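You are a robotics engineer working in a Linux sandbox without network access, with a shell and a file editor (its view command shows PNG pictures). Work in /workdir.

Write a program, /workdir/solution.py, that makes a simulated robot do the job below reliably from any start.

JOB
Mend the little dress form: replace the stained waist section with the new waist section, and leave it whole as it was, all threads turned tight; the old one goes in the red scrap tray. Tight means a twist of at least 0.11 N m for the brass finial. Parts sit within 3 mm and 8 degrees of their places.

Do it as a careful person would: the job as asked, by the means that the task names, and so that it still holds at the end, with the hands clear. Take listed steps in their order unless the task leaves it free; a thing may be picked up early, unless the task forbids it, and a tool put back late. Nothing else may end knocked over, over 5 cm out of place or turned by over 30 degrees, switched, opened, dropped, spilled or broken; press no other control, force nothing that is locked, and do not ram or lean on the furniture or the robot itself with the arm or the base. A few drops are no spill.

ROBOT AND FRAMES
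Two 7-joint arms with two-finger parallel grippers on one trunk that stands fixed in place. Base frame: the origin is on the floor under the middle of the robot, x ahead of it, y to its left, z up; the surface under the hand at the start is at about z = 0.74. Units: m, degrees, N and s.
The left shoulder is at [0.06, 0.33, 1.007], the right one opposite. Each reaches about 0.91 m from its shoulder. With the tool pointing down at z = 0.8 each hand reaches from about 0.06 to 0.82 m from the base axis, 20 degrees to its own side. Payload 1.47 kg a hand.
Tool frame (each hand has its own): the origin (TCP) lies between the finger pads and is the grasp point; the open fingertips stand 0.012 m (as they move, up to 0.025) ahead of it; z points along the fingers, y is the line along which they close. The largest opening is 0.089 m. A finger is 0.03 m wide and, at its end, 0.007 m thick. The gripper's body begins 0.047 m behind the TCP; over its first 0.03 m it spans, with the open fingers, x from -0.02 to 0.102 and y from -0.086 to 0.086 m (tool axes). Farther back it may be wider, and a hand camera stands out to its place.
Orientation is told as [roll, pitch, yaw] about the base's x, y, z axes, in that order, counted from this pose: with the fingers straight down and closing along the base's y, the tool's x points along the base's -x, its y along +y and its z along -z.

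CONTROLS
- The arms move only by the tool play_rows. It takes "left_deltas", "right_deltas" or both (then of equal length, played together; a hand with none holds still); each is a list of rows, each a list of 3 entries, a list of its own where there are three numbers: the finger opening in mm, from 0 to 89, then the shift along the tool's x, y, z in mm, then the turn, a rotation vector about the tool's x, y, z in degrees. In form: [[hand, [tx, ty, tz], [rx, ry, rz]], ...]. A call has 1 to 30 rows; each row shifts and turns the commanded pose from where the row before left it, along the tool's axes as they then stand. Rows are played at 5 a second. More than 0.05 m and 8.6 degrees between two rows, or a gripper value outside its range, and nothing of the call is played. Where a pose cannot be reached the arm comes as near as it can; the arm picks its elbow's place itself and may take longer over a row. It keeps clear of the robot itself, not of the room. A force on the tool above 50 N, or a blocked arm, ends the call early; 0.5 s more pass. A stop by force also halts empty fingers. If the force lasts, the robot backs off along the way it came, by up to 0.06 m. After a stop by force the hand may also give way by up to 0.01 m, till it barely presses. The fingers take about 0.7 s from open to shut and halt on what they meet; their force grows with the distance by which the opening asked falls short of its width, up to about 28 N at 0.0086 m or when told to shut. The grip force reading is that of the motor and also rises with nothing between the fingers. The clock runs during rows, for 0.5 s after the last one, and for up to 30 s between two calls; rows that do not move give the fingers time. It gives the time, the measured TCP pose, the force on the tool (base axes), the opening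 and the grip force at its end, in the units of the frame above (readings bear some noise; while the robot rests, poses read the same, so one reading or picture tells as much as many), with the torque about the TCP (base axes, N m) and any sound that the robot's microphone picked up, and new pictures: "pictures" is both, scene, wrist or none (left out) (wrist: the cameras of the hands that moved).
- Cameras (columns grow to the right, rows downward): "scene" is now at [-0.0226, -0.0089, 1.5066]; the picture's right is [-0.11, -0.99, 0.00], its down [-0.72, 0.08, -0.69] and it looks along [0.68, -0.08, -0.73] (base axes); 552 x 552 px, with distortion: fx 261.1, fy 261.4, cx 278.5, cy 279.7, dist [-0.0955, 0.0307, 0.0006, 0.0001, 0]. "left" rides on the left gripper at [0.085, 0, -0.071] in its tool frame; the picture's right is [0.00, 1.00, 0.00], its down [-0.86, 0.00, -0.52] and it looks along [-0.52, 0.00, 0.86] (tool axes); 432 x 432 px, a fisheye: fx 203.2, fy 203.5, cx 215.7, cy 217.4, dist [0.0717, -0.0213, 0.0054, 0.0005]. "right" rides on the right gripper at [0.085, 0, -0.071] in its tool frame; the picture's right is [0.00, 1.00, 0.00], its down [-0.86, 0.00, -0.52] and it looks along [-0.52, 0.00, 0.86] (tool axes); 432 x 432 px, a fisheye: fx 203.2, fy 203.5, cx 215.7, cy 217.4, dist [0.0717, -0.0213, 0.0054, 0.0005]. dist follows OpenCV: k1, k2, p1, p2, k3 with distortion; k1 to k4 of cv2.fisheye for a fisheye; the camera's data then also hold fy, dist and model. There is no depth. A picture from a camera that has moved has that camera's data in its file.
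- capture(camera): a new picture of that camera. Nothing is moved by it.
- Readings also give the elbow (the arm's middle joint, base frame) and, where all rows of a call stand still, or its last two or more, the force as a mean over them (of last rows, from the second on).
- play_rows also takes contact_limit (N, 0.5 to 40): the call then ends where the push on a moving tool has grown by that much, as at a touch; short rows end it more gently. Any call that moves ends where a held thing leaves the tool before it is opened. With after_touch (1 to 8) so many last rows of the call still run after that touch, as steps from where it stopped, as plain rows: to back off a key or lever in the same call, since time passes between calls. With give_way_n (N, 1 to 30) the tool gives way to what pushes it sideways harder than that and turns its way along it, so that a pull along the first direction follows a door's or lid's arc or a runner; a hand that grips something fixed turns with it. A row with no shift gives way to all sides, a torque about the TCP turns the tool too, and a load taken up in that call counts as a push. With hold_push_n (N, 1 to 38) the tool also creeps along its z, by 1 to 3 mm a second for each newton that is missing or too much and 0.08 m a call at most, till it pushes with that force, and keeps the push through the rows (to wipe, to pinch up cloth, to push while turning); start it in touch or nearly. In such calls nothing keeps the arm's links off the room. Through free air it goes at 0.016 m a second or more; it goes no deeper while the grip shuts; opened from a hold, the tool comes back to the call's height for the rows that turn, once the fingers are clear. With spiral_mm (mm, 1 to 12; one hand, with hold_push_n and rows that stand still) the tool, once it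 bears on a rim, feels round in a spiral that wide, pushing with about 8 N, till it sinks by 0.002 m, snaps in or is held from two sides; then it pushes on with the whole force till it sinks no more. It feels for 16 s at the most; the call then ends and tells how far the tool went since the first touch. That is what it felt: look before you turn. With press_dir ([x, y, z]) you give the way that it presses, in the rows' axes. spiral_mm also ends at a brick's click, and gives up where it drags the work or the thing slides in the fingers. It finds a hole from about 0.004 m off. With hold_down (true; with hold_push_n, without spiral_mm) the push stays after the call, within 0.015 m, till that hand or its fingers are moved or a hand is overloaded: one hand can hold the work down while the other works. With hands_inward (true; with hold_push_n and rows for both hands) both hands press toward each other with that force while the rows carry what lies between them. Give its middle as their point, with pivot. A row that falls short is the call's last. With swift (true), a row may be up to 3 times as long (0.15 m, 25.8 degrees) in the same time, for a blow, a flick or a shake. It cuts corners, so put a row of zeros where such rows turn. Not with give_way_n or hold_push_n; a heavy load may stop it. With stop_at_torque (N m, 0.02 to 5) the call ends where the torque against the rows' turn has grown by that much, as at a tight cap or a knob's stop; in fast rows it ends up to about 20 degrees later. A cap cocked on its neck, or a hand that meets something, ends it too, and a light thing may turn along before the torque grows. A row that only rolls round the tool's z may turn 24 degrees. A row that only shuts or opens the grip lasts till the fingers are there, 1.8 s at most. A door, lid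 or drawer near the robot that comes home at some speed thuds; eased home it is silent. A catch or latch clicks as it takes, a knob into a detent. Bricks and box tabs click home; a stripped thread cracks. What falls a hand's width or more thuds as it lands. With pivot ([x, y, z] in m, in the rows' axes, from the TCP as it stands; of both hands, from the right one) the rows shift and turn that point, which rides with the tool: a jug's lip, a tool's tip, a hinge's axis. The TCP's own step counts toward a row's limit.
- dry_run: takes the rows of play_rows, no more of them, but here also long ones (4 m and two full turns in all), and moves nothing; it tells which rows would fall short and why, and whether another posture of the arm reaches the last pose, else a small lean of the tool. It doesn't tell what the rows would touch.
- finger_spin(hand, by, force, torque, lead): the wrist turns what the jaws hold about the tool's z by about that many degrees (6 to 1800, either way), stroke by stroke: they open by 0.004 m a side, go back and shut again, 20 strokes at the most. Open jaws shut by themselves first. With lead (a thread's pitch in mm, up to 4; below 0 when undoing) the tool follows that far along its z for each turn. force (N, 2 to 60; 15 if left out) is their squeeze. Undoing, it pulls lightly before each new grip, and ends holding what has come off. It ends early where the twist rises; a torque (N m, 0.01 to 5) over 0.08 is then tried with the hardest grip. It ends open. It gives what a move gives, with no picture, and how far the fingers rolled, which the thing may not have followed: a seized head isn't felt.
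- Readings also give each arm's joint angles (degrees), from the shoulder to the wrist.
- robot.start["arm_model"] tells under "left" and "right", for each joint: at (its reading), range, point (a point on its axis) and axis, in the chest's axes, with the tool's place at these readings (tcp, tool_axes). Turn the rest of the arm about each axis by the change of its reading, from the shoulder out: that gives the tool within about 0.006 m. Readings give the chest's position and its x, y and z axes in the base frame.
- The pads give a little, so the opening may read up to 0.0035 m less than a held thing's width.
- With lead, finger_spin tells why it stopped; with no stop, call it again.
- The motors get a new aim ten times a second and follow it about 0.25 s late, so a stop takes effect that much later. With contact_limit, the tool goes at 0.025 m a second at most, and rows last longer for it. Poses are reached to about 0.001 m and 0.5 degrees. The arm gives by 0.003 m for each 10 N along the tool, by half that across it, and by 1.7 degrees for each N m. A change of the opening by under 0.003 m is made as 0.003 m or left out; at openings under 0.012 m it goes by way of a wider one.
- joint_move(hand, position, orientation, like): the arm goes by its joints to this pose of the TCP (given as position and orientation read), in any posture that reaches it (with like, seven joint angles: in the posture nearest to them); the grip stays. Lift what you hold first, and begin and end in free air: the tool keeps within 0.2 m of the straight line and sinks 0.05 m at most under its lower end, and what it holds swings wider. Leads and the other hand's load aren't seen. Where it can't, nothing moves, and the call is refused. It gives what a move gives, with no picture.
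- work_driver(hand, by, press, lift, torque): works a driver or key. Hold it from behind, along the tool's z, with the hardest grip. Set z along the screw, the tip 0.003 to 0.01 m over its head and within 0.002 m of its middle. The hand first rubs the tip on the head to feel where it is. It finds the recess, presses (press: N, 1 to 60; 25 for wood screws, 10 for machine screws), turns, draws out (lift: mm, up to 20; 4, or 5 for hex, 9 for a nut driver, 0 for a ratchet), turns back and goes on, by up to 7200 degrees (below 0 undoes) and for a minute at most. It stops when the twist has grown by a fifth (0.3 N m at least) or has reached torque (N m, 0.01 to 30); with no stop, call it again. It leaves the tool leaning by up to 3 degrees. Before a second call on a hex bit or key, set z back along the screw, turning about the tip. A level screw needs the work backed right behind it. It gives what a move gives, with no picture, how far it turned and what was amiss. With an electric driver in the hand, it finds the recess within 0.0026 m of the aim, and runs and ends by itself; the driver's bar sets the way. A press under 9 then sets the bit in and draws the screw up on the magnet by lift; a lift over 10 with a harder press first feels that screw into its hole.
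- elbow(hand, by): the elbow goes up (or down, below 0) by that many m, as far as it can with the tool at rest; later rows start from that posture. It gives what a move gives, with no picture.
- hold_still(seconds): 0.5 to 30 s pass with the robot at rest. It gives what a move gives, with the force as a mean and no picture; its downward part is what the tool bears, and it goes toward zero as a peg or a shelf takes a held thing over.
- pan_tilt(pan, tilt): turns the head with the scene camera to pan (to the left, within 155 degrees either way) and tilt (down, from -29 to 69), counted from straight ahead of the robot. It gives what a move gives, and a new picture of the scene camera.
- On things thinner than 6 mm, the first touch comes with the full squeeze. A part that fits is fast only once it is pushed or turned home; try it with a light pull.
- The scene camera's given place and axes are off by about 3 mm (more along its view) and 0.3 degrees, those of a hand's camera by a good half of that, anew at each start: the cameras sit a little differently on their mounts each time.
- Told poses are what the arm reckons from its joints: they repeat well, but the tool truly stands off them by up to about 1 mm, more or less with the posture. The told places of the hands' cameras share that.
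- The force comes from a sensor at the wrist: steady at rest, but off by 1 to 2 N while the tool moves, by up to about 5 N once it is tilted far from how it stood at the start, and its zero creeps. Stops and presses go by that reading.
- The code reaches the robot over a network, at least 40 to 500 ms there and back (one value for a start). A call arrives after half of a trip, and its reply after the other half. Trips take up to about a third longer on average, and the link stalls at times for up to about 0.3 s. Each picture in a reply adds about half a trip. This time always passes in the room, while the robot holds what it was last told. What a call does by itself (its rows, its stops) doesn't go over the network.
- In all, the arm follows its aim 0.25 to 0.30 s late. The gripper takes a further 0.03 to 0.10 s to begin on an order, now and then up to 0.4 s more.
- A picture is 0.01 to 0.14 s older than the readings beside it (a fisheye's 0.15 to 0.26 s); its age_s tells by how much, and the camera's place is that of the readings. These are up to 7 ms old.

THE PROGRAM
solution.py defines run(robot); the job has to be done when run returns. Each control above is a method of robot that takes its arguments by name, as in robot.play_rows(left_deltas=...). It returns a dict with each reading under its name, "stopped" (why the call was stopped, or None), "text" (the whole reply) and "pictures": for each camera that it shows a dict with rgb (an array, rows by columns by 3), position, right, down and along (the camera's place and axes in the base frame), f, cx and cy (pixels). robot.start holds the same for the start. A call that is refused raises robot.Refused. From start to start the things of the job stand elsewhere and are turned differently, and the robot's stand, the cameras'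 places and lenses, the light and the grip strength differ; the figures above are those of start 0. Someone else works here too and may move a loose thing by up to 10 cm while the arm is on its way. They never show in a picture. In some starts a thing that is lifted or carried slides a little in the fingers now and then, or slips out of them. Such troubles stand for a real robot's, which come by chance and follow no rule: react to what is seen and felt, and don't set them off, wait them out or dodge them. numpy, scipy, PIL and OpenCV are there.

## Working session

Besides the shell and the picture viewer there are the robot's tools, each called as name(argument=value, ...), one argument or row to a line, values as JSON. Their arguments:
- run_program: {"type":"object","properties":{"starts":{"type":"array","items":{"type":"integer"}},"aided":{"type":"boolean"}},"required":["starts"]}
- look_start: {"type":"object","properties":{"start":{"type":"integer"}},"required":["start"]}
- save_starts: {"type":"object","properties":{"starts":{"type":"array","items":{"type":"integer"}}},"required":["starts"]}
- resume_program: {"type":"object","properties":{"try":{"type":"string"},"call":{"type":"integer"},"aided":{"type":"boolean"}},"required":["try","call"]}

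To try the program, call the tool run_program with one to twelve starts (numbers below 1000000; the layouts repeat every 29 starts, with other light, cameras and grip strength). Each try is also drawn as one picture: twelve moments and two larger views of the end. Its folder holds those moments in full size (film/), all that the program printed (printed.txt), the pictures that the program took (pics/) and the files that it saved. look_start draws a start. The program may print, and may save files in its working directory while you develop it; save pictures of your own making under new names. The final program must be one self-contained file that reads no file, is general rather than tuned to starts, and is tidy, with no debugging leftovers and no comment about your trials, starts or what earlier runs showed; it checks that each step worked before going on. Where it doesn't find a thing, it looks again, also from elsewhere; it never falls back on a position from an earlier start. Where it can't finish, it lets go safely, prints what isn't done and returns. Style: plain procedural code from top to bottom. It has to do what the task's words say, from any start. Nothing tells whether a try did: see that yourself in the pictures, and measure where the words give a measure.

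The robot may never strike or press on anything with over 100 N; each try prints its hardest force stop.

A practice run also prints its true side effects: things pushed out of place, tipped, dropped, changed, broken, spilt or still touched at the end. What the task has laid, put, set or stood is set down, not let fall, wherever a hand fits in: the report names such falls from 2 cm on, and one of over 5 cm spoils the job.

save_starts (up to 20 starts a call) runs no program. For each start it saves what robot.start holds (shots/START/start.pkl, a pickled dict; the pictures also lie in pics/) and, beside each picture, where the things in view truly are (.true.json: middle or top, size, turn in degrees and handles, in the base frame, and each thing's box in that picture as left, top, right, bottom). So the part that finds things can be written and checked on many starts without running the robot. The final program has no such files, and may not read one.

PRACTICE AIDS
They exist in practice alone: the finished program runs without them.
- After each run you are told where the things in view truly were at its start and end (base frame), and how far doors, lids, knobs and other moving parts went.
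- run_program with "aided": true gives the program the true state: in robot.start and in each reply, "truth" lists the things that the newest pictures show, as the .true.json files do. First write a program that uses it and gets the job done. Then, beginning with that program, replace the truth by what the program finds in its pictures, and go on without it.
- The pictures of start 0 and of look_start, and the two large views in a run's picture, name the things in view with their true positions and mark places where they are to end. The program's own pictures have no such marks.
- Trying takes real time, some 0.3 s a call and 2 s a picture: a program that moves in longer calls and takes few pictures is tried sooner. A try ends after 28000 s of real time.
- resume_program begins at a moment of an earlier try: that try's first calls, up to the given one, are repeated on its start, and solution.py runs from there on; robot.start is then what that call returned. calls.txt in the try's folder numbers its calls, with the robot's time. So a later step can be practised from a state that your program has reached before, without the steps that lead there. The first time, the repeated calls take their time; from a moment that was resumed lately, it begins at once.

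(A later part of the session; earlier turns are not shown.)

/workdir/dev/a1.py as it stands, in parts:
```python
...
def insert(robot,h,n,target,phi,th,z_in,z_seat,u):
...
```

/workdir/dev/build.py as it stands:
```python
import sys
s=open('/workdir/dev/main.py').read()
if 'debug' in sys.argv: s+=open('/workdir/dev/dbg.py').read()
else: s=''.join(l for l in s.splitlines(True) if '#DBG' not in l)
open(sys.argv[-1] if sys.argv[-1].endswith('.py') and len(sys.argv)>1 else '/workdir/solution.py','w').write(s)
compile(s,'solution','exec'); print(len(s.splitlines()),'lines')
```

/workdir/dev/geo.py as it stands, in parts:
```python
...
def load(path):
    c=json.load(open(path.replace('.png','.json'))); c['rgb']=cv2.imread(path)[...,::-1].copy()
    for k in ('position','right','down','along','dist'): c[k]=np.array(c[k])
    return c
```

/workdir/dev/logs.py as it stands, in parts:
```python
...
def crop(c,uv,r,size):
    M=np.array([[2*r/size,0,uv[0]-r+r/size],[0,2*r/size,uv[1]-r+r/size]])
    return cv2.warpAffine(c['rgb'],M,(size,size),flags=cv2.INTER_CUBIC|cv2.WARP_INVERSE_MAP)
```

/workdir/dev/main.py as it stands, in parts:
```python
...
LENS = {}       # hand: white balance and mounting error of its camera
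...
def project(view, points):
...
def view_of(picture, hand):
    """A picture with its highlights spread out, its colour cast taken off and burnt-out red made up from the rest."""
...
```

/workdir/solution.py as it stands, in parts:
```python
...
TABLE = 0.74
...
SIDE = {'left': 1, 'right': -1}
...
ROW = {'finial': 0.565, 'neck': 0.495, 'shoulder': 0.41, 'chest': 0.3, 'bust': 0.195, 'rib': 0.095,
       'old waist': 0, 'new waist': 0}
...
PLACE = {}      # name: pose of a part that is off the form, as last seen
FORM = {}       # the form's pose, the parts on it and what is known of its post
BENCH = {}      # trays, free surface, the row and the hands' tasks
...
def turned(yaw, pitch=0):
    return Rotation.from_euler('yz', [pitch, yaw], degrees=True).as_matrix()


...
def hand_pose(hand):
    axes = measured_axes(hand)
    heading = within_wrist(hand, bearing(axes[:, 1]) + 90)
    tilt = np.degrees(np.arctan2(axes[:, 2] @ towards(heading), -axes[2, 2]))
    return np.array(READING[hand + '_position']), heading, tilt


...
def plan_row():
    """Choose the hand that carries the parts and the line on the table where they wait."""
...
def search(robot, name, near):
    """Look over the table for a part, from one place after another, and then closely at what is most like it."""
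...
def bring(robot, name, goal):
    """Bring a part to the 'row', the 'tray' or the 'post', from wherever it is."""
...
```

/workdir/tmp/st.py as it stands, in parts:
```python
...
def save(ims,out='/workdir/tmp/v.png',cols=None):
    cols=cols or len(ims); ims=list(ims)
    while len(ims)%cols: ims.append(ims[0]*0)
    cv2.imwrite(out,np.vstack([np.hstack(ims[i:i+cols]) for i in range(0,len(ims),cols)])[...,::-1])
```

```bash
cd /workdir && sed -n 1040,1560p dev/main.py; cat dev/dbg.py
```

```text
    say('grip', name, state(hand))  #DBG
    if abs(gap(hand) - width) > 5:
        set_grip(robot, hand, opening_for(name))
        return False
    hold(hand, name, pose)
    return True


def release(robot, hand):
    name = HELD.pop(hand)[0]
    set_grip(robot, hand, max(opening_for(name), gap(hand) + 18))


def carrying_to(hand, goal, heading, tilt):
    """The hand pose that brings the held part's underside to the goal."""
    return goal - tool_axes(heading, tilt) @ HELD[hand][1][0], heading, tilt


def lowered_to(hand, point, heading, tilt):
    """The hand pose that rests the held part on the table with its centre over the point."""
    name, (position, axes) = HELD[hand]
    pose = tool_axes(heading, tilt) @ position, tool_axes(heading, tilt) @ axes
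    lowest = points_of(name, pose)[:, 2].min()
    return at_height(point - centre_of(name, pose), floor_at(point) - lowest), heading, tilt


def nearer_hand_first(point):
    return sorted(SIDE, key=lambda hand: -SIDE[hand] * point[1])


def as_if_upright(name, pose):
    """A stand-in for a part that lies upside down or on its side: where to grip it, and the heading of that grip."""
    position, axes = pose
    if abs(axes[2, 2]) > 0.7:
        middle, heading = centre_of(name, pose), bearing(axes[:, 0])
    else:
        middle, heading = position + axes[:, 2] * 0.009, bearing(axes[:, 2])
    return at_height(middle, floor_at(middle)), heading


def turning_grips(name, pose):
    """Grips that bring a fallen part upright: hand, hand pose, and the tilt at which it is to be set down."""
    middle, way = as_if_upright(name, pose)
    for hand in nearer_hand_first(middle):
        if pose[1][2, 2] < -0.7:
            for heading in (way, way + 180):
                if SIDE[hand] * towards(heading)[1] < 0.3:
                    position = middle - 0.008 * towards(heading)
                    yield hand, grip_on(hand, name, (position, np.eye(3)), heading, -40), SIDE_TILT
        else:
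            back = -40 if pose[1][2, 2] < -0.3 else -30
            for swing, tilt, tilt_after in ((0, back, SIDE_TILT), (180, SIDE_TILT, back)):
                position, *angles = grip_on(hand, name, (middle, np.eye(3)), way + swing, tilt)
                yield hand, (at_height(middle + 0.017 * towards(way), position[2]), *angles), tilt_after


def ways_to_take(name, pose):
    """Grips for a part on the table, the best first: hand, hand pose, and the tilt at which it is to be set down.

    The tilt is None for the grip in which the part can go straight on the post.
    """
    upright = pose[1][2, 2] > 0.7
    if upright:
        for swing in (0, 30, -30, 60, -60) if name in ROUND_PARTS else (0,):
            facing = turned(BENCH['row yaw'] + swing) if name in ROUND_PARTS else pose[1]
            yield BENCH['carrier'], side_grip(name, (pose[0], facing)), None if pose[1][2, 2] > 0.997 else SIDE_TILT
    else:
        yield from turning_grips(name, pose)
    middle, way = as_if_upright(name, pose)
    headings = range(0, 360, 30) if name in ROUND_PARTS and abs(pose[1][2, 2]) > 0.7 else (way, way + 180)
    for hand in nearer_hand_first(middle):
        for tilt in (0, 25, -20, 50):
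            for heading in sorted(headings, key=lambda heading: SIDE[hand] * towards(heading)[1]):
                yield hand, grip_on(hand, name, pose if upright else (middle, np.eye(3)), heading, tilt), tilt


def is_on_end(name, axes):
    return name not in ROUND_PARTS and abs(axes[2, 2]) < 0.5


def has_room(heights, name, point, axes):
    """Whether a part that is laid here, turned like this, can be taken again with the grip that it then needs."""
    if axes[2, 2] > 0.3 or is_on_end(name, axes):
        grips = [side_grip(name, (at_height(point, TABLE), turned(BENCH['row yaw'])))]
    else:
        grips = [grip for hand, grip, _ in turning_grips(name, (point, axes)) if SIDE[hand] * point[1] > -0.05]
    return any(is_clear(heights, hand_points(opening_for(name)), [grip]) for grip in grips)


def row_poses(hand, tilt):
    """Hand poses that lay the held part on bare table, the nearest to its place in the row first."""
    name, (_, axes) = HELD[hand]
    side = SIDE[BENCH['carrier']]
    heading = within_wrist(hand, BENCH['row yaw'] - bearing(tool_axes(0, tilt) @ axes[:, 1]) + 90)
    lead = 0.04 * is_on_end(name, tool_axes(0, tilt) @ axes)
    any_way_round = name in ROUND_PARTS or lead or abs(axes[1, 1]) < 0.9
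    headings = [-90 * SIDE[hand], -30 * SIDE[hand], hand_pose(hand)[1]] if any_way_round else [heading]
    slot = np.array([BENCH['row x'], 0.035 + side * (0.145 - ROW[name]), 0])
    shifts = [np.array([x, y, 0]) for x in (0, 0.04, -0.03, 0.08) for y in np.arange(-0.6, 0.61, 0.025)
              if abs(slot[1] + y) < 0.58]
    bare, heights = smooth(BENCH['bare'], 0.08) > 0.9, height_map()
    for shift in sorted(shifts, key=np.linalg.norm):
        point = slot + shift
        if bare[tuple(cells(point))] and floor_at(point) == TABLE and heights[apart(GRID, point) < 0.035].max() == 0:
            yield from (lowered_to(hand, point + lead * towards(heading), heading, tilt) for heading in headings
                        if has_room(heights, name, point, tool_axes(heading, tilt) @ axes)
                        and (not lead or heights[apart(GRID, point) < 0.06].max() == 0))


def tray_poses(hand, tilt):
    """Hand poses that lay the held part in the middle of the red tray."""
    for swing in (0, -15, 15, -30, 30, -45, 45, 60, -60, 90, -90, 120, -120):
        yield lowered_to(hand, BENCH['tray'] @ np.eye(2, 3), (-45 if hand == 'left' else 70) + swing, tilt)


def lay_flat(robot, hand):
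    """Draw back a section that stands on its end, so that it swivels in the fingers and lies down."""
    position, heading, tilt = hand_pose(hand)
    name, point = HELD[hand][0], at_height(position - 0.02 * towards(heading), TABLE)
    move(robot, hand, (position - 0.028 * towards(heading), heading, tilt), step=0.002,
         hold_push_n=8, press_dir=(-measured_axes(hand)[2]).tolist())
    say('LAY FLAT', name, state(hand), loud=True)  #DBG
    release(robot, hand)
    rise(robot, hand, 0.06)
    if not inspect(robot, name, (point, turned(heading))):
        raise Lost


def set_down(robot, hand, poses):
    """Lower the held part at the first of these hand poses that is free, till it touches, and let go."""
    name, heights, tried = HELD[hand][0], height_map(), []
    for pose in poses:
        if len(tried) == TRIES:
            break
        if any(apart(pose[0], other[0]) < 0.05 for other in tried):
            continue
        if is_clear(heights, bulk(hand, opening_for(name)), [pose]) and travel(robot, hand, raised(pose, 0.04), pose):
            move(robot, hand, raised(pose, -0.008), step=0.004, contact_limit=2.5)
            say('down', name, round((hand_pose(hand)[0][2] - pose[0][2]) * 1000, 1), state(hand))  #DBG
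            if hand_pose(hand)[0][2] > pose[0][2] + 0.015:
                tried.append(pose)
                rise(robot, hand, 0.03)
                continue
            if is_on_end(name, held_pose(hand)[1]):
                return lay_flat(robot, hand)
            rise(robot, hand, 0.0005)
            position, axes = PLACE[name] = held_pose(hand)
            if axes[2, 2] > 0.7:
                PLACE[name] = at_height(position, floor_at(position)), turned(bearing(axes[:, 0]))
            release(robot, hand)
            rise(robot, hand, 0.06)
            view = look(robot, hand)
            follow(view, name)
            return check_camera(view, hand, name)
    raise Unfinished(f'there is no room to set the {name} down')


def pinch_opening(name, heading):
    return float(np.ptp(points_of(name, PLACE[name]) @ towards(heading + 90)) * 1000 + 20)


def roomy_ways(name):
    """The directions in which a part gets more room, the best first."""
    centre = centre_of(name, PLACE[name])
    free = (height_map(without=name) == 0) & BENCH['top'] & (apart(GRID, BENCH['spares']) > 0.08)
    room = np.minimum(cv2.distanceTransform(np.uint8(free), cv2.DIST_L2, 5) * CELL, 0.05)
    room += 0.3 * np.minimum(apart(GRID, FORM['pose'][0]), 0.2) - 0.05 * GRID[..., 0]
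    ways = [towards(way) for way in range(0, 360, 15)]
    return sorted(ways, key=lambda way: -room[tuple(cells(centre + np.outer([0.03, 0.06, 0.09], way)).T)].sum())[:13]


def ways_to_drag(name, distance):
    """Free ways to drag a part: pinched, pushed or pressed on its top. Gives manner, hand, opening and two poses."""
    points, centre = points_of(name, PLACE[name]), centre_of(name, PLACE[name])
    with_part, without_part = height_map(snug=True), height_map(without=name, snug=True)
    levels = {'pinch': points[:, 2].min() + 0.004, 'push': centre[2] - 0.004, 'press': points[:, 2].max()}
    headings = as_if_upright(name, PLACE[name])[1] + np.array([0, 180, 90, 270, 30, 210, 60, 240, 120, 300, 150, 330])
    for manner, way, heading in product(levels, roomy_ways(name), headings):
        opening = pinch_opening(name, heading) if manner == 'pinch' else 0.0
        behind = ((centre - points) @ way).max() + 0.033 if manner == 'push' else 0
        fingers, place = hand_points(max(opening, 30)), (at_height(centre - behind * way, levels[manner]), np.eye(3))
        for tilt, hand in product((55, 25, 0, -20) if opening <= 89 else (), nearer_hand_first(centre)):
            start = grip_on(hand, name, place, heading, tilt)
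            end = start[0] + distance * way, *start[1:]
            if (is_clear(with_part if behind else without_part, fingers, [start])
                    and is_clear(without_part, fingers, poses_along(start, [end], 0.02, 5))):
                yield manner, hand, opening, start, end


def lift_from_tray(robot, name):
    """Pinch a part whichever way there is room and lay it in the row; False if there is no such way."""
    heights, way = height_map(without=name), as_if_upright(name, PLACE[name])[1]
    centre = at_height(centre_of(name, PLACE[name]), points_of(name, PLACE[name])[:, 2].min() + 0.004)
    for tilt, swing, hand in product((0, 25, -20), (0, 90, 30, -30, 60, -60), nearer_hand_first(centre)):
        heading = wrap(2 * (way + swing + 70 * SIDE[hand])) / 2 - 70 * SIDE[hand]
        opening, grip = pinch_opening(name, heading), grip_on(hand, name, (centre, np.eye(3)), heading, tilt)
        if opening <= 89 and is_clear(heights, hand_points(opening), [grip]):
            GRIP[hand] = opening
            if travel(robot, hand, raised(grip, 0.04), grip):
                move(robot, hand, grip, step=0.004, contact_limit=2.5)
                set_grip(robot, hand, 13)
                say('LIFT', name, opening, grip, state(hand), loud=True)  #DBG
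                hold(hand, name, PLACE.pop(name))
                rise(robot, hand, 0.04)
                set_down(robot, hand, row_poses(hand, tilt))
                return True
    return False


def drag_clear(robot, name):
    """Get a part out of a tight corner, or away from the form's foot. A tray may come along, so there it is lifted."""
    in_tray = floor_at(centre_of(name, PLACE[name])) == TRAY_FLOOR
    if in_tray and lift_from_tray(robot, name):
        return
    for manner, hand, opening, start, end in ways_to_drag(name, 0.03 if in_tray else 0.09):
        GRIP[hand] = opening
        if travel(robot, hand, raised(start, 0.03), start, end):
            move(robot, hand, raised(start, -0.01 * (manner == 'press')), step=0.004, contact_limit=2.5)
            set_grip(robot, hand, min(opening, 13))
            say('DRAG', manner, name, opening, start, end[0], state(hand), loud=True)  #DBG
            pressing = {'hold_push_n': 3, 'press_dir': (-measured_axes(hand)[2]).tolist()}
            move(robot, hand, (at_height(end[0], hand_pose(hand)[0][2]), *end[1:]), step=0.005,
                 **(pressing if manner == 'press' else {'contact_limit': 8}))
            say('dragged', state(hand))  #DBG
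            set_grip(robot, hand, opening)
            rise(robot, hand, 0.06)
            if not inspect(robot, name, (PLACE[name][0] + 0.7 * (end[0] - start[0]), PLACE[name][1])):
                raise Lost
            return
    raise Unfinished(f'the {name} lies where no hand can take it')


def check_neighbours(robot, name):
    """Find again the parts that lie near this one, which may have been shifted."""
    for other, pose in list(PLACE.items()):
        if other != name and apart(pose[0], PLACE[name][0]) < 0.15 and not inspect(robot, other, pose):
            search(robot, other, pose[0])


def approach(robot, name):
    """Take a hand over the part, for the first grip that is free and in reach."""
    for _ in range(3):
        heights, points = height_map(without=name), hand_points(opening_for(name))
        for hand, grip, tilt_after in ways_to_take(name, PLACE[name]):
            GRIP[hand] = opening_for(name)
            if is_clear(heights, points, [grip]) and travel(robot, hand, raised(grip, 0.06), grip):
                say('take', name, hand, grip, tilt_after)  #DBG
                return hand, grip, tilt_after
        drag_clear(robot, name)
    raise Unfinished(f'the {name} does not get out of its corner')


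def take_from_table(robot, name):
    """Take a part as it lies. Gives the hand, and the tilt at which it has to be set down first, if any."""
    misses = 0
    for _ in range(2 * TRIES):
        hand, grip, tilt_after = approach(robot, name)
        if follow(look(robot, hand), name) > 0.003:
            continue
        lowered = move(robot, hand, grip, step=0.005, contact_limit=3)
        if lowered or hand_pose(hand)[0][2] < grip[0][2] + 0.006:
            if not lowered:
                rise(robot, hand, 0.004)
            pose = PLACE[name]
            if name in ROUND_PARTS:
                spin = wrap(grip[1] - BENCH['turn'] - bearing(pose[1][:, 0])) if pose[1][2, 2] > 0.7 else 0
                pose = pose[0], turned(spin) @ pose[1]
            if follow(look(robot, hand), name) < 0.005 and close_on(robot, hand, name, pose):
                del PLACE[name]
                rise(robot, hand, 0.04)
                return hand, tilt_after
        rise(robot, hand, 0.06)
        misses += 1
        if misses == 2:
            check_neighbours(robot, name)
        elif misses == 4:
            drag_clear(robot, name)
    raise Unfinished(f'the {name} could not be picked up')


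def lift_off(robot, hand, grip, height):
    """Draw the held part up over the stud; where it binds, put it back and give False."""
    pull = 4 if HELD[hand][0] == 'finial' else 7
    for _ in range(3):
        start = hand_pose(hand)[0][2]
        if move(robot, hand, raised(grip, STUD_TOP + 0.008 - height), step=0.005, contact_limit=pull):
            return True
        say('BINDS', state(hand), loud=True)  #DBG
        if hand_pose(hand)[0][2] < start + 0.003:
            break
    move(robot, hand, grip, step=0.004, contact_limit=12)
    release(robot, hand)
    return False


def take_from_post(robot, name):
    """Lift the topmost part off the post and learn from it where the post is."""
    hand = BENCH['carrier']
    for _ in range(3):
        GRIP[hand], gripped = opening_for(name), False
        watch_form(robot, hand, over_post)
        height = FORM.get('height') or SEAT[name]
        grip = side_grip(name, on_post(height))
        move(robot, hand, (at_height(grip[0], hand_pose(hand)[0][2]), *grip[1:]), raised(grip, 0.03))
        if move(robot, hand, grip, step=0.005, contact_limit=3):
            pose, quality = fit(look(robot, hand), SHAPE[name], on_post(height), LEVEL, with_hole=False)
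            say('top', name, describe(pose), 'q%.2f' % quality, true(name, pose))  #DBG
            if quality > 0.35 and apart(pose[0], FORM['pose'][0]) < 0.008:
                facing = facing_on_post(name) if name in ROUND_PARTS else pose[1]
                grip = side_grip(name, (at_height(pose[0], height), facing))
                settle(robot, hand, grip)
                gripped = close_on(robot, hand, name, (pose[0], facing))
        if gripped and lift_off(robot, hand, grip, height):
            break
        rise_to(robot, hand, SAFE_HEIGHT)
        if gripped and name == 'finial':
            rest(robot, BENCH['turner'])
            unscrew_finial(robot, THREAD_LENGTH)
    else:
        raise Lost
    FORM['parts'].remove(name)
    FORM['height'] = None
    travel(robot, hand, beside_post())
    view = look(robot, hand)
    see_held(view, hand)
    if name in ROUND_PARTS and not LENS[hand]['shift'].any():
        LENS[hand]['shift'] = np.array([-HELD[hand][1][0][1], 0, 0])
        say('lens shift', LENS[hand]['shift'])  #DBG
    elif see_form(view) and LENS[hand]['checks'] and apart(pose[0], FORM['pose'][0]) < 0.005:
        FORM['bias'].append(at_height(pose[0] - FORM['pose'][0], 0))
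        say('bias', (FORM['bias'][-1] * 1000).round(1))  #DBG


def take(robot, name):
    """Get the part into the carrying hand, in the grip that fits on the post."""
    if name in FORM['parts']:
        return take_from_post(robot, name)
    for _ in range(TRIES):
        hand, tilt_after = take_from_table(robot, name)
        if tilt_after is None:
            return None
        set_down(robot, hand, row_poses(hand, tilt_after))
        if name not in ROUND_PARTS and not inspect(robot, name, PLACE[name]):
            raise Lost
    raise Unfinished(f'the {name} could not be set upright')


def slide_down(robot, hand, seated):
    """Lower the held part along the post, feeling for the hole where it rests; True once it is seated."""
    name = HELD[hand][0]
    near_enough = seated + (0.0025 if name == 'finial' else 0.005)
    for _ in range(4):
        position, heading, tilt = hand_pose(hand)
        options = {} if name == 'finial' else {'give_way_n': 1.5}
        move(robot, hand, (at_height(position, seated - 0.004), heading, tilt), step=0.004,
             contact_limit=2.5 if name == 'finial' else 4, **options)
        say('slide', name, round((hand_pose(hand)[0][2] - seated) * 1000, 1), state(hand))  #DBG
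        if hand_pose(hand)[0][2] < near_enough:
            return True
        play(robot, hand, still(hand, 3), hold_push_n=4, spiral_mm=4, press_dir=(-measured_axes(hand)[2]).tolist())
        say('SPIRAL', name, round((hand_pose(hand)[0][2] - seated) * 1000, 1), state(hand))  #DBG
        if hand_pose(hand)[0][2] < near_enough:
            return True
        if hand_pose(hand)[0][2] > position[2] - 0.002:
            break
    return False


def put_on_post(robot, name):
    """Thread the held part on the post and let go; where it does not go on, take it back to the row."""
    hand = BENCH['carrier']
    for _ in range(3):
        if not see_held(watch_form(robot, hand, beside_post), hand):
            break
        axes = held_pose(hand)[1]
        _, heading, tilt = hand_pose(hand)
        heading += wrap(bearing(facing_on_post(name)[:, 0]) - bearing(axes[:, 0]))
        post = FORM['pose'][0] + (np.median(FORM['bias'], 0) if FORM['bias'] else 0)
        above = carrying_to(hand, at_height(post, STUD_TOP + 0.006), heading, tilt)
        if axes[2, 2] < 0.999 or np.linalg.norm(above[0] - side_grip(name, on_post(STUD_TOP + 0.006))[0]) > 0.012:
            break
        move(robot, hand, raised(above, 0.008))
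        see_held(look(robot, hand), hand)
        above = carrying_to(hand, at_height(post, STUD_TOP + 0.004), heading, tilt)
        settle(robot, hand, above)
        say('above', name, true('form', (post, None)), state(hand))  #DBG
        if slide_down(robot, hand, above[0][2] - STUD_TOP - 0.004 + loose_seat(name)):
            release(robot, hand)
            rise_to(robot, hand, SAFE_HEIGHT)
            if not check_post(robot, name):
                raise Lost
            return
        clear = at_height(hand_pose(hand)[0], above[0][2] + 0.008), heading, tilt
        move(robot, hand, clear, step=0.005, contact_limit=8)
    set_down(robot, hand, row_poses(hand, hand_pose(hand)[2]))


def recover(robot, name):
    """Take the hands away from a part that got out of them, and find it again."""
    hand = min(SIDE, key=lambda hand: READING[hand + '_position'][2])
    near = hand_pose(hand)[0]
    say('RECOVER', name, near, loud=True)  #DBG
    set_grip(robot, hand, 89)
    rise_to(robot, hand, near[2] + 0.06 if apart(near, FORM['pose'][0]) > 0.08 else SAFE_HEIGHT)
    PLACE.pop(name, None)
    if apart(near, FORM['pose'][0]) > 0.2 or not check_post(robot, name):
        search(robot, name, near)


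def see_tray(view):
    rim = spot_tray([view])
    if rim is not None:
        BENCH.update(rim=rim, tray=rim.mean(0))


def is_at(name, goal):
    if goal == 'post':
        return name in FORM['parts'] and FORM['height'] == loose_seat(name)
    if goal == 'tray':
        return name in PLACE and all(cv2.pointPolygonTest(np.float32(BENCH['rim']), point[:2].tolist(), False) > 0
                                     for point in points_of(name, PLACE[name])[::6])
    return name in PLACE and abs(PLACE[name][0][0] - BENCH['row x']) < 0.1 and PLACE[name][1][2, 2] > 0.7


def bring(robot, name, goal):
    """Bring a part to the 'row', the 'tray' or the 'post', from wherever it is."""
    say('----', name, goal)  #DBG
    for _ in range(TRIES):
        try:
            take(robot, name)
            hand = BENCH['carrier']
            if goal == 'post':
                put_on_post(robot, name)
            elif goal == 'tray':
                see_tray(look(robot, hand))
                set_down(robot, hand, tray_poses(hand, SIDE_TILT))
            else:
                set_down(robot, hand, row_poses(hand, SIDE_TILT))
        except Lost:
            recover(robot, name)
        if is_at(name, goal):
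            return
    raise Unfinished(f'the {name} did not get to the {goal}')


def check_tray(robot):
    """Look whether the old waist still lies in the red tray, and bring it back if not."""
    for view in overviews(robot, BENCH['tray']):
        see_tray(view)
        pose, quality = fit(view, SHAPE['old waist'], PLACE['old waist'], LEVEL)
        say('tray check', describe(pose), 'q%.2f' % quality, true('old waist', pose))  #DBG
        if quality > GOOD_FIT and is_at('old waist', 'tray'):
            return
    search(robot, 'old waist', BENCH['tray'])
    if not is_at('old waist', 'tray'):
        bring(robot, 'old waist', 'tray')


# ---------------------------------------------------------------- the job

def let_go(robot, hand):
    """Set down what the hand holds: in the row, or else on whatever is right under it."""
    position, heading, tilt = hand_pose(hand)
    try:
        if apart(position, FORM['pose'][0]) < 0.05:
            move(robot, hand, (at_height(position, SAFE_HEIGHT), heading, tilt), contact_limit=8)
        set_down(robot, hand, row_poses(hand, tilt))
    except Unfinished:
        position, heading, tilt = hand_pose(hand)
        move(robot, hand, (at_height(position, TABLE), heading, tilt), step=0.005, contact_limit=3)
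        release(robot, hand)


def finish(robot):
    """Set down whatever is still held and take both hands clear."""
    for hand in list(HELD):
        try:
            let_go(robot, hand)
        except (Lost, robot.Refused):
            HELD.pop(hand, None)
    for hand in sorted(SIDE, key=lambda hand: READING[hand + '_position'][2]) if 'tray' in BENCH else ():
        try:
            set_grip(robot, hand, max(GRIP[hand], 70))
            rise_to(robot, hand, SAFE_HEIGHT)
            rest(robot, hand)
        except (Unfinished, robot.Refused) as reason:
            print(f'The {hand} hand is not back at rest: {reason}.')


def run(robot):
    for knowledge in (READING, GRIP, LENS, HELD, PLACE, FORM, BENCH):
        knowledge.clear()
    READING.update(robot.start)
    GRIP.update(left=89.0, right=89.0)
    record('left', {})  #DBG
    try:
        survey(robot)
        hand = BENCH['turner']
        watch_form(robot, hand, lambda: (at_height(FORM['pose'][0] - [0.07, 0, 0], SAFE_HEIGHT), -130 * SIDE[hand], 0),
                   afresh=True)
        plan_row()
        if not inspect(robot, 'new waist', (at_height(BENCH['spares'], TRAY_FLOOR), turned(-90))):
            search(robot, 'new waist', BENCH['spares'])
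        plan_strokes(robot)
        unscrew_finial(robot)
        for name in UPPER_PARTS:
            bring(robot, name, 'row')
        bring(robot, 'old waist', 'tray')
        for name in ['new waist', *UPPER_PARTS[::-1]]:
            bring(robot, name, 'post')
        borne = screw_on_finial(robot)
        check_tray(robot)
        print(f'The dress form is mended; its finial bore a twist of {borne:.2f} N m.')
    except (Unfinished, robot.Refused) as reason:
        print(f'Not finished: {reason}. On the post: {", ".join(FORM.get("parts", [])) or "nothing"}.')
        say('UNFINISHED', reason, traceback.format_exc())  #DBG
    except Exception:  #DBG
        say('CRASH', traceback.format_exc()); print('CRASH', traceback.format_exc()[-300:])  #DBG
    finish(robot)
    close_log()  #DBG

# ---------------------------------------------------------------- development only
import traceback, pickle, time
np.set_printoptions(precision=4, suppress=True, linewidth=200)
_LOG = []; _TRUTH = {}; _F = []
def _full(n): return {'finial': 'brass finial', 'neck': 'neck block', 'form': 'dress form foot', 'old waist': 'stained waist section'}.get(n, n + ' section')
def say(*a, loud=False):
    if not _F: _F.append(open('log.txt', 'w'))
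    s = ' '.join(str(x) for x in ('%.0f' % READING['t'],) + a).replace('np.float64', '').replace('array', '')
    _F[0].write(s + '\n'); _F[0].flush()
    if loud: print(s[:30])
def state(h):
    p, f, t = hand_pose(h)
    return '%s%s %.0f/%.0f F%s M%s g%.1f' % (h[0], p, f, t, READING[h + '_ft_force'], READING[h + '_moment'], gap(h))
def describe(pose):
    return None if pose is None else '%s yaw %.0f up %.2f' % (pose[0], bearing(pose[1][:, 0 if abs(pose[1][2, 2]) > 0.7 else 2]), pose[1][2, 2])
def true(n, pose):
    t = _TRUTH.get(_full(n))
    if not t or pose is None: return ''
    c = np.array(t['centre'])
    if n == 'form': e = (pose[0] - c)[:2]
    else: e = centre_of(n, (pose[0], turned(t['yaw']) if pose[1] is None else pose[1])) - c
    return '| err %s true yaw %s tilt %s%s' % ((e * 1000).round(1), t['yaw'], t['tilt'], '' if t['when'] > READING['t'] - 2 else ' old')
def true_finial():
    t, f = _TRUTH.get('brass finial'), _TRUTH.get('dress form foot')
    return '| %s %s form %s %s' % (t['centre'], t['yaw'], f['centre'][:2], f['yaw']) if t and f else ''
def record(h, options):
    tr = READING.get('truth')
    for t in (tr['things'] if isinstance(tr, dict) else tr) or []:
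        if 'centre' in t and 'tilt' in t and (READING.get('pictures') or t['name'] not in _TRUTH): _TRUTH[t['name']] = dict(t, when=READING['t'])
    s = READING.get('stopped'); heard = [l for l in READING.get('text', '').split('\n') if 'heard' in l]
    if (s and 'as much as was asked' not in s and 'sank' not in s) or heard: say('   TEXT', s, heard)
    _LOG.append(dict(hand=h, now={k: v for k, v in READING.items() if k not in ('pictures', 'truth', 'arm_model')}, pics=READING.get('pictures'), truth=dict(_TRUTH),
                     options=options, grip=dict(GRIP), lens={k: dict(v) for k, v in LENS.items()}, held=dict(HELD), place=dict(PLACE), form=dict(FORM, parts=list(FORM.get('parts', [])))))
    READING.pop('truth', None)
def close_log():
    say('END'); pickle.dump(dict(log=_LOG, bench=BENCH), open('log.pkl', 'wb'))
```

```bash
cd /workdir && ls runs | tail -15; sed -n 385,425p runs/090_start4065/calls.txt | cut -c1-200; ls tmp/*.py | tail -40; cat tmp/o3.py
```

```text
089_start4057
089_start4058
089_start4059
090_start4060
090_start4061
090_start4062
090_start4063
090_start4064
090_start4065
090_start4066
090_start4067
090_start4068
090_start4069
090_start4070
090_start4071
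385 670.1 s play_rows
386 671.8 s play_rows
387 672.0 s dry_run
388 673.9 s play_rows
389 674.8 s play_rows
390 675.2 s dry_run
391 678.9 s play_rows
392 679.8 s play_rows
393 683.1 s play_rows
394 684.0 s play_rows
395 685.4 s play_rows
396 686.7 s play_rows
397 686.9 s dry_run
398 688.8 s play_rows
399 690.3 s play_rows
400 691.7 s play_rows
401 691.9 s dry_run
402 696.9 s play_rows
403 697.1 s dry_run
404 700.1 s play_rows
405 701.0 s play_rows
406 702.2 s dry_run
407 702.3 s dry_run
408 705.2 s play_rows
409 705.4 s dry_run
410 705.6 s dry_run
411 705.8 s dry_run
412 705.9 s dry_run
413 706.1 s dry_run
414 706.3 s dry_run
415 706.5 s dry_run
416 706.7 s dry_run
417 706.9 s dry_run
418 707.1 s dry_run
419 707.2 s dry_run
420 707.4 s dry_run
421 707.6 s dry_run
422 707.8 s dry_run
423 708.0 s dry_run
424 708.2 s dry_run
425 708.4 s dry_run
tmp/fk.py
tmp/fk2.py
tmp/g70.py
tmp/g71.py
tmp/ins.py
tmp/j.py
tmp/k.py
tmp/m1.py
tmp/m2.py
tmp/m3.py
tmp/m4.py
tmp/o1.py
tmp/o2.py
tmp/o3.py
tmp/old.py
tmp/probe.py
tmp/probe2.py
tmp/q.py
tmp/reg.py
tmp/s1.py
tmp/s10.py
tmp/s2.py
tmp/s3.py
tmp/s4.py
tmp/s5.py
tmp/s6.py
tmp/s7.py
tmp/s8.py
tmp/s9.py
tmp/seq.py
tmp/sq.py
tmp/st.py
tmp/starts.py
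tmp/sv.py
tmp/sv2.py
tmp/t1.py
tmp/t2.py
tmp/t3.py
tmp/wb.py
tmp/x.py
import sys,json,types,glob,time,numpy as np
from PIL import Image
sys.dont_write_bytecode=True
sys.path.insert(0,'/workdir/dev'); import sol as S
S.say=lambda *a,**k: None
d='/workdir/runs/090_start4065/pics/'
def pic(n): return dict(json.load(open(d+n+'.json')),rgb=np.array(Image.open(d+n+'.png').convert('RGB')))
S.survey(types.SimpleNamespace(start={'pictures':{h:pic('000_'+h) for h in('left','right')}}))
S.BENCH['row yaw']=-90; S.FORM['parts']=['new waist','rib','bust','chest','shoulder']
print('edge',S.BENCH['edge'])
true=np.array([.243,-.117,.754])
for n in ('454_left','554_left','633_right','761_left','882_right'):
    v=S.view_of(pic(n),n.split('_')[1])
    like=S.colour_patches(v,'neck')
    t=time.time(); r=sorted([(a,b-S.doubt(a[0],[])) for a,b in S.spot_part(v,"neck",np.array([.37,.37,.74]),0.9,15)],key=lambda x:-x[1]); print(len(r)); r=r[:5]
    print(n,'patch at neck %.2f'%like[S.apart(S.GRID,true)<.03].max(),'%.1fs'%(time.time()-t),[(a[0][:2].round(2).tolist(),round(float(b),2)) for a,b in r])
    b=S.best_of(S.fit(v,S.SHAPE['neck'],p,S.LEVEL) for p in S.resting_poses('neck',true)); print('    direct',S.describe(b[0]),round(b[1],2))
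    px=S.project(v,true+np.array([[0,0,0],[.006,0,0],[-.006,0,0],[0,.006,0],[0,-.006,0]])).round().astype(int)
    if px.min()>=0: print('    ',[(np.round(S.chroma(v['rgb'][y,x]),2).tolist(),round(float(S.likeness(v['rgb'][y,x],'brown')),2)) for x,y in px][:3])
M=Image.new('RGB',(1600,800))
for i,n in enumerate(('454_left','554_left','633_right','882_right')):
    p=pic(n); v=S.view_of(p,n.split('_')[1]); c=S.project(v,true).round().astype(int)
    M.paste(Image.fromarray(p['rgb']).resize((400,400)),(400*i,0))
    M.paste(Image.fromarray(p['rgb']).crop((c[0]-40,c[1]-40,c[0]+40,c[1]+40)).resize((400,400),Image.LANCZOS),(400*i,400))
M.save('/workdir/tmp/m.png')
```

```bash
cd /workdir && cat > tmp/r65.py <<'E'

def go(robot):
    FORM['parts']=['new waist','rib','bust','chest','shoulder']
    FORM['pose']=(np.array([0.519,0.139,0.795]), turned(-101))
    plan_row()
    PLACE['finial']=(np.array([BENCH['row x'],0.035+SIDE[BENCH['carrier']]*(0.145-ROW['finial']),TABLE]),np.eye(3))
    search(robot,'neck',hand_pose(BENCH['carrier'])[0])
    bring(robot,'neck','post')
    print('ok', FORM['parts'], FORM['height'])
E
python3 dev/res2.py tmp/r65.py 090_start4065 && tail -3 solution.py | cut -c1-100
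```

```text
    try: go(robot)
    except Exception: say('CRASH',traceback.format_exc()); print(traceback.format_exc()[-400:])
    close_log()
```

resume_program(
  try="090_start4065",
  call=400,
  aided=true,
)

```text
start 4065: the program ran to its end; ended at 890 s after 298 calls; force stops 0; side effects: none; picture: runs/091_start4065/film.png
truly, at the start (base frame, m): dress form foot middle [0.519, 0.14, 0.86], turned -101.0 degrees; seat section middle [0.522, 0.139, 0.806], turned -101.0 degrees; hip section middle [0.522, 0.139, 0.828], turned -101.0 degrees; new waist section middle [0.582, 0.3, 0.755], turned -91.0 degrees; rib section middle [0.517, 0.14, 0.872], turned -101.0 degrees; bust section middle [0.515, 0.141, 0.894], turned -101.0 degrees; chest section middle [0.516, 0.14, 0.916], turned -101.0 degrees; shoulder section middle [0.52, 0.14, 0.938], turned -101.0 degrees; neck block middle [0.52, 0.14, 0.959], turned -101.0 degrees; brass finial middle [0.519, 0.14, 0.986], turned -101.0 degrees; stained waist section middle [0.52, 0.14, 0.85], turned -101.0 degrees; red scrap tray top [0.618, -0.043, 0.744], turned -76.0 degrees
truly, at the end (base frame, m): dress form foot middle [0.519, 0.139, 0.86], turned -102.0 degrees; seat section middle [0.522, 0.139, 0.806], turned -101.0 degrees; hip section middle [0.521, 0.139, 0.828], turned -101.0 degrees; new waist section middle [0.52, 0.139, 0.85], turned -101.0 degrees; rib section middle [0.517, 0.14, 0.872], turned -100.0 degrees; bust section middle [0.515, 0.14, 0.894], turned -101.0 degrees; chest section middle [0.516, 0.14, 0.916], turned -102.0 degrees; shoulder section middle [0.52, 0.139, 0.938], turned -101.0 degrees; neck block middle [0.243, -0.117, 0.754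], turned -113.0 degrees; brass finial middle [0.368, 0.455, 0.757], turned -59.0 degrees; stained waist section middle [0.62, -0.042, 0.755], turned -109.0 degrees; red scrap tray top [0.619, -0.043, 0.744], turned -76.0 degrees
ost recent call last):
  File "solution.py", line 1613, in run
    try: go(robot)
         ~~^^^^^^^
  File "solution.py", line 1603, in go
    search(robot,'neck',hand_pose(BENCH['carrier'])[0])
    ~~~~~~^^^^^^^^^^^^^^^^^^^^^^^^^^^^^^^^^^^^^^^^^^^^^
  File "solution.py", line 820, in search
    raise Unfinished(f'the {name} is not to be found')
<run_path>.Unfinished: the neck is not to be found
```

```bash
cd /workdir && cut -c1-420 runs/091_start4065/log.txt
```

```text
692 row right left 0.369
702 search neck [('[ 0.2537 -0.1131  0.7538] yaw 165 up -0.00', (0.43), (0.0)), ('[0.7473 0.5147 0.7542] yaw 22 up -0.00', (0.58), 0.3), ('[0.7886 0.592  0.7555] yaw -134 up 0.00', (0.55), 0.3), ('[0.8543 0.6364 0.7539] yaw -61 up -0.00', (0.46), 0.3), ('[0.8073 0.427  0.7549] yaw 20 up 0.00', (0.45), 0.3), ('[0.8667 0.4888 0.7543] yaw -55 up 0.00', (0.45), 0.3), ('[0.9224 0.651  0.7525] yaw 12 up -0.00', (0.38), 0.3
711 inspect neck [ 0.253  -0.1061  0.7545] yaw -113 up 0.00 q0.32 0 | err [6.1 1.8 0.5] true yaw -113.0 tilt 92
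718 inspect neck [ 0.2443 -0.116   0.7398] yaw -93 up 1.00 q0.35 0 | err [ 1.3  1.  -4.2] true yaw -113.0 tilt 92
734 inspect neck [0.7643 0.5575 0.7534] yaw -120 up -0.00 q0.43 0 | err [516.3 665.9  -0.6] true yaw -113.0 tilt 92
743 inspect neck [0.729  0.5267 0.7541] yaw -14 up 0.00 q0.23 1 | err [495.7 641.3   0.1] true yaw -113.0 tilt 92
756 search neck [('[0.869  0.6586 0.7521] yaw 131 up 0.00', (0.59), (0.3)), ('[ 0.2546 -0.1119  0.7538] yaw 153 up 0.00', (0.49), (0.2)), ('[0.828  0.625  0.7529] yaw 149 up 0.00', (0.49), (0.3)), ('[0.9468 0.7031 0.7574] yaw 7 up 0.00', (0.46), (0.3)), ('[0.8808 0.6113 0.7533] yaw 142 up 0.00', (0.45), (0.3)), ('[0.8339 0.5902 0.7548] yaw -43 up 0.00', (0.44), (0.3)), ('[0.6985 0.4898 0.7536] yaw 89 up 0.00', (0.42)
763 inspect neck None q0.00 None 
774 inspect neck [ 0.2401 -0.1024  0.753 ] yaw -28 up -0.00 q0.39 1 | err [ 6.   9.9 -1. ] true yaw -113.0 tilt 92
781 inspect neck [ 0.2352 -0.1156  0.7544] yaw -7 up -0.00 q0.34 -1 | err [2.1 0.1 0.4] true yaw -113.0 tilt 92
792 search neck [('[0.8874 0.4892 0.7566] yaw 161 up 0.00', (0.7), (0.3)), ('[ 0.2544 -0.1192  0.7537] yaw 160 up 0.00', (0.78), (0.4)), ('[0.7975 0.5243 0.7536] yaw -137 up -0.00', (0.59), (0.3)), ('[0.8944 0.5135 0.7376] yaw -92 up 1.00', (0.59), (0.3)), ('[0.9365 0.632  0.7554] yaw 35 up -0.00', (0.5), (0.3)), ('[0.8932 0.5873 0.7553] yaw 85 up 0.00', (0.39), (0.3)), ('[0.8102 0.4618 0.7544] yaw 116 up 0.00', (0.3
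798 inspect neck None q0.00 None 
809 inspect neck [ 0.2581 -0.1108  0.7533] yaw 155 up -0.00 q0.39 -1 | err [ 6.  10.5 -0.7] true yaw -113.0 tilt 92
816 inspect neck [ 0.2449 -0.1155  0.7395] yaw -89 up 1.00 q0.36 0 | err [ 1.9  1.5 -4.5] true yaw -113.0 tilt 92
830 search neck [('[0.8186 0.5497 0.7548] yaw 125 up 0.00', (0.46), (0.3)), ('[0.8952 0.5337 0.7529] yaw -122 up -0.00', (0.44), (0.3)), ('[0.7376 0.461  0.7544] yaw -71 up -0.00', (0.36), (0.3)), ('[0.9328 0.5573 0.7533] yaw 91 up -0.00', (0.35), (0.3)), ('[0.7479 0.5287 0.7553] yaw 59 up 0.00', (0.52), (0.5)), ('[0.8847 0.6727 0.7544] yaw -143 up 0.00', (0.51), (0.5)), ('[0.8678 0.501  0.7553] yaw -61 up 0.00', (0.
844 inspect neck [0.7958 0.5315 0.7545] yaw 41 up -0.00 q0.43 0 | err [560.3 655.1   0.5] true yaw -113.0 tilt 92
857 inspect neck [0.7954 0.5312 0.7547] yaw 43 up -0.00 q0.45 0 | err [559.7 655.    0.7] true yaw -113.0 tilt 92
862 inspect neck None q0.00 None 
871 search neck [('[0.8966 0.7038 0.7557] yaw -69 up 0.00', (0.49), (0.3)), ('[0.9536 0.6971 0.7558] yaw -80 up 0.00', (0.39), (0.3)), ('[0.7732 0.45   0.7544] yaw 109 up 0.00', (0.38), (0.3)), ('[ 0.2533 -0.1187  0.7538] yaw 160 up 0.00', (0.68), (0.6000000000000001)), ('[0.7583 0.5382 0.7554] yaw 66 up 0.00', (0.57), (0.5)), ('[0.9185 0.5558 0.7549] yaw 137 up -0.00', (0.55), (0.5)), ('[0.8697 0.4908 0.7541] yaw 44
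877 inspect neck None q0.00 None 
877 inspect neck None q0.00 None 
877 CRASH Traceback (most recent call last):
  File "solution.py", line 1613, in run
    try: go(robot)
         ~~^^^^^^^
  File "solution.py", line 1603, in go
    search(robot,'neck',hand_pose(BENCH['carrier'])[0])
    ~~~~~~^^^^^^^^^^^^^^^^^^^^^^^^^^^^^^^^^^^^^^^^^^^^^
  File "solution.py", line 820, in search
    raise Unfinished(f'the {name} is not to be found')
<run_path>.Unfinished: the neck is not to be found

877 END
```

```bash
cd /workdir && cat > tmp/o4.py <<'E'
import sys,pickle,numpy as np
from PIL import Image, ImageDraw
sys.dont_write_bytecode=True
sys.path.insert(0,'/workdir/dev'); import sol as S
S.say=lambda *a,**k: None
L=pickle.load(open('/workdir/runs/091_start4065/log.pkl','rb'))
S.BENCH.update(L['bench'])
true=np.array([.243,-.117,.754])
ims=[]
for e in L['log']:
    if e['pics']:
        h=e['hand']; S.LENS.update(e['lens']); S.FORM.update(e['form'])
        v=S.view_of(e['pics'][h],h)
        if np.linalg.norm(v['position']-true)<0.45 and 0<S.project(v,true).min() and S.project(v,true).max()<432:
            c=S.project(v,true).round().astype(int)
            print(round(e['now']['t']),h,v['position'].round(3),c)
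            ims.append((Image.fromarray(e['pics'][h]['rgb']),c))
M=Image.new('RGB',(300*min(len(ims),6),600))
for i,(im,c) in enumerate(ims[:6]):
    M.paste(im.resize((300,300)),(300*i,0))
    M.paste(im.crop((c[0]-40,c[1]-40,c[0]+40,c[1]+40)).resize((300,300),Image.LANCZOS),(300*i,300))
M.save('/workdir/tmp/m.png')
E
python3 tmp/o4.py
```

```text
711 right [0.293 0.028 0.942] [206 247]
718 right [ 0.216 -0.253  0.942] [224 235]
756 left [0.335 0.035 1.161] [144  48]
774 right [0.32  0.018 0.942] [208 248]
781 right [ 0.19  -0.24   0.941] [222 234]
792 right [ 0.335 -0.185  1.163] [244  50]
809 right [0.307 0.017 0.94 ] [204 243]
816 right [ 0.205 -0.256  0.939] [226 240]
871 right [ 0.305 -0.04   1.187] [175 156]
```

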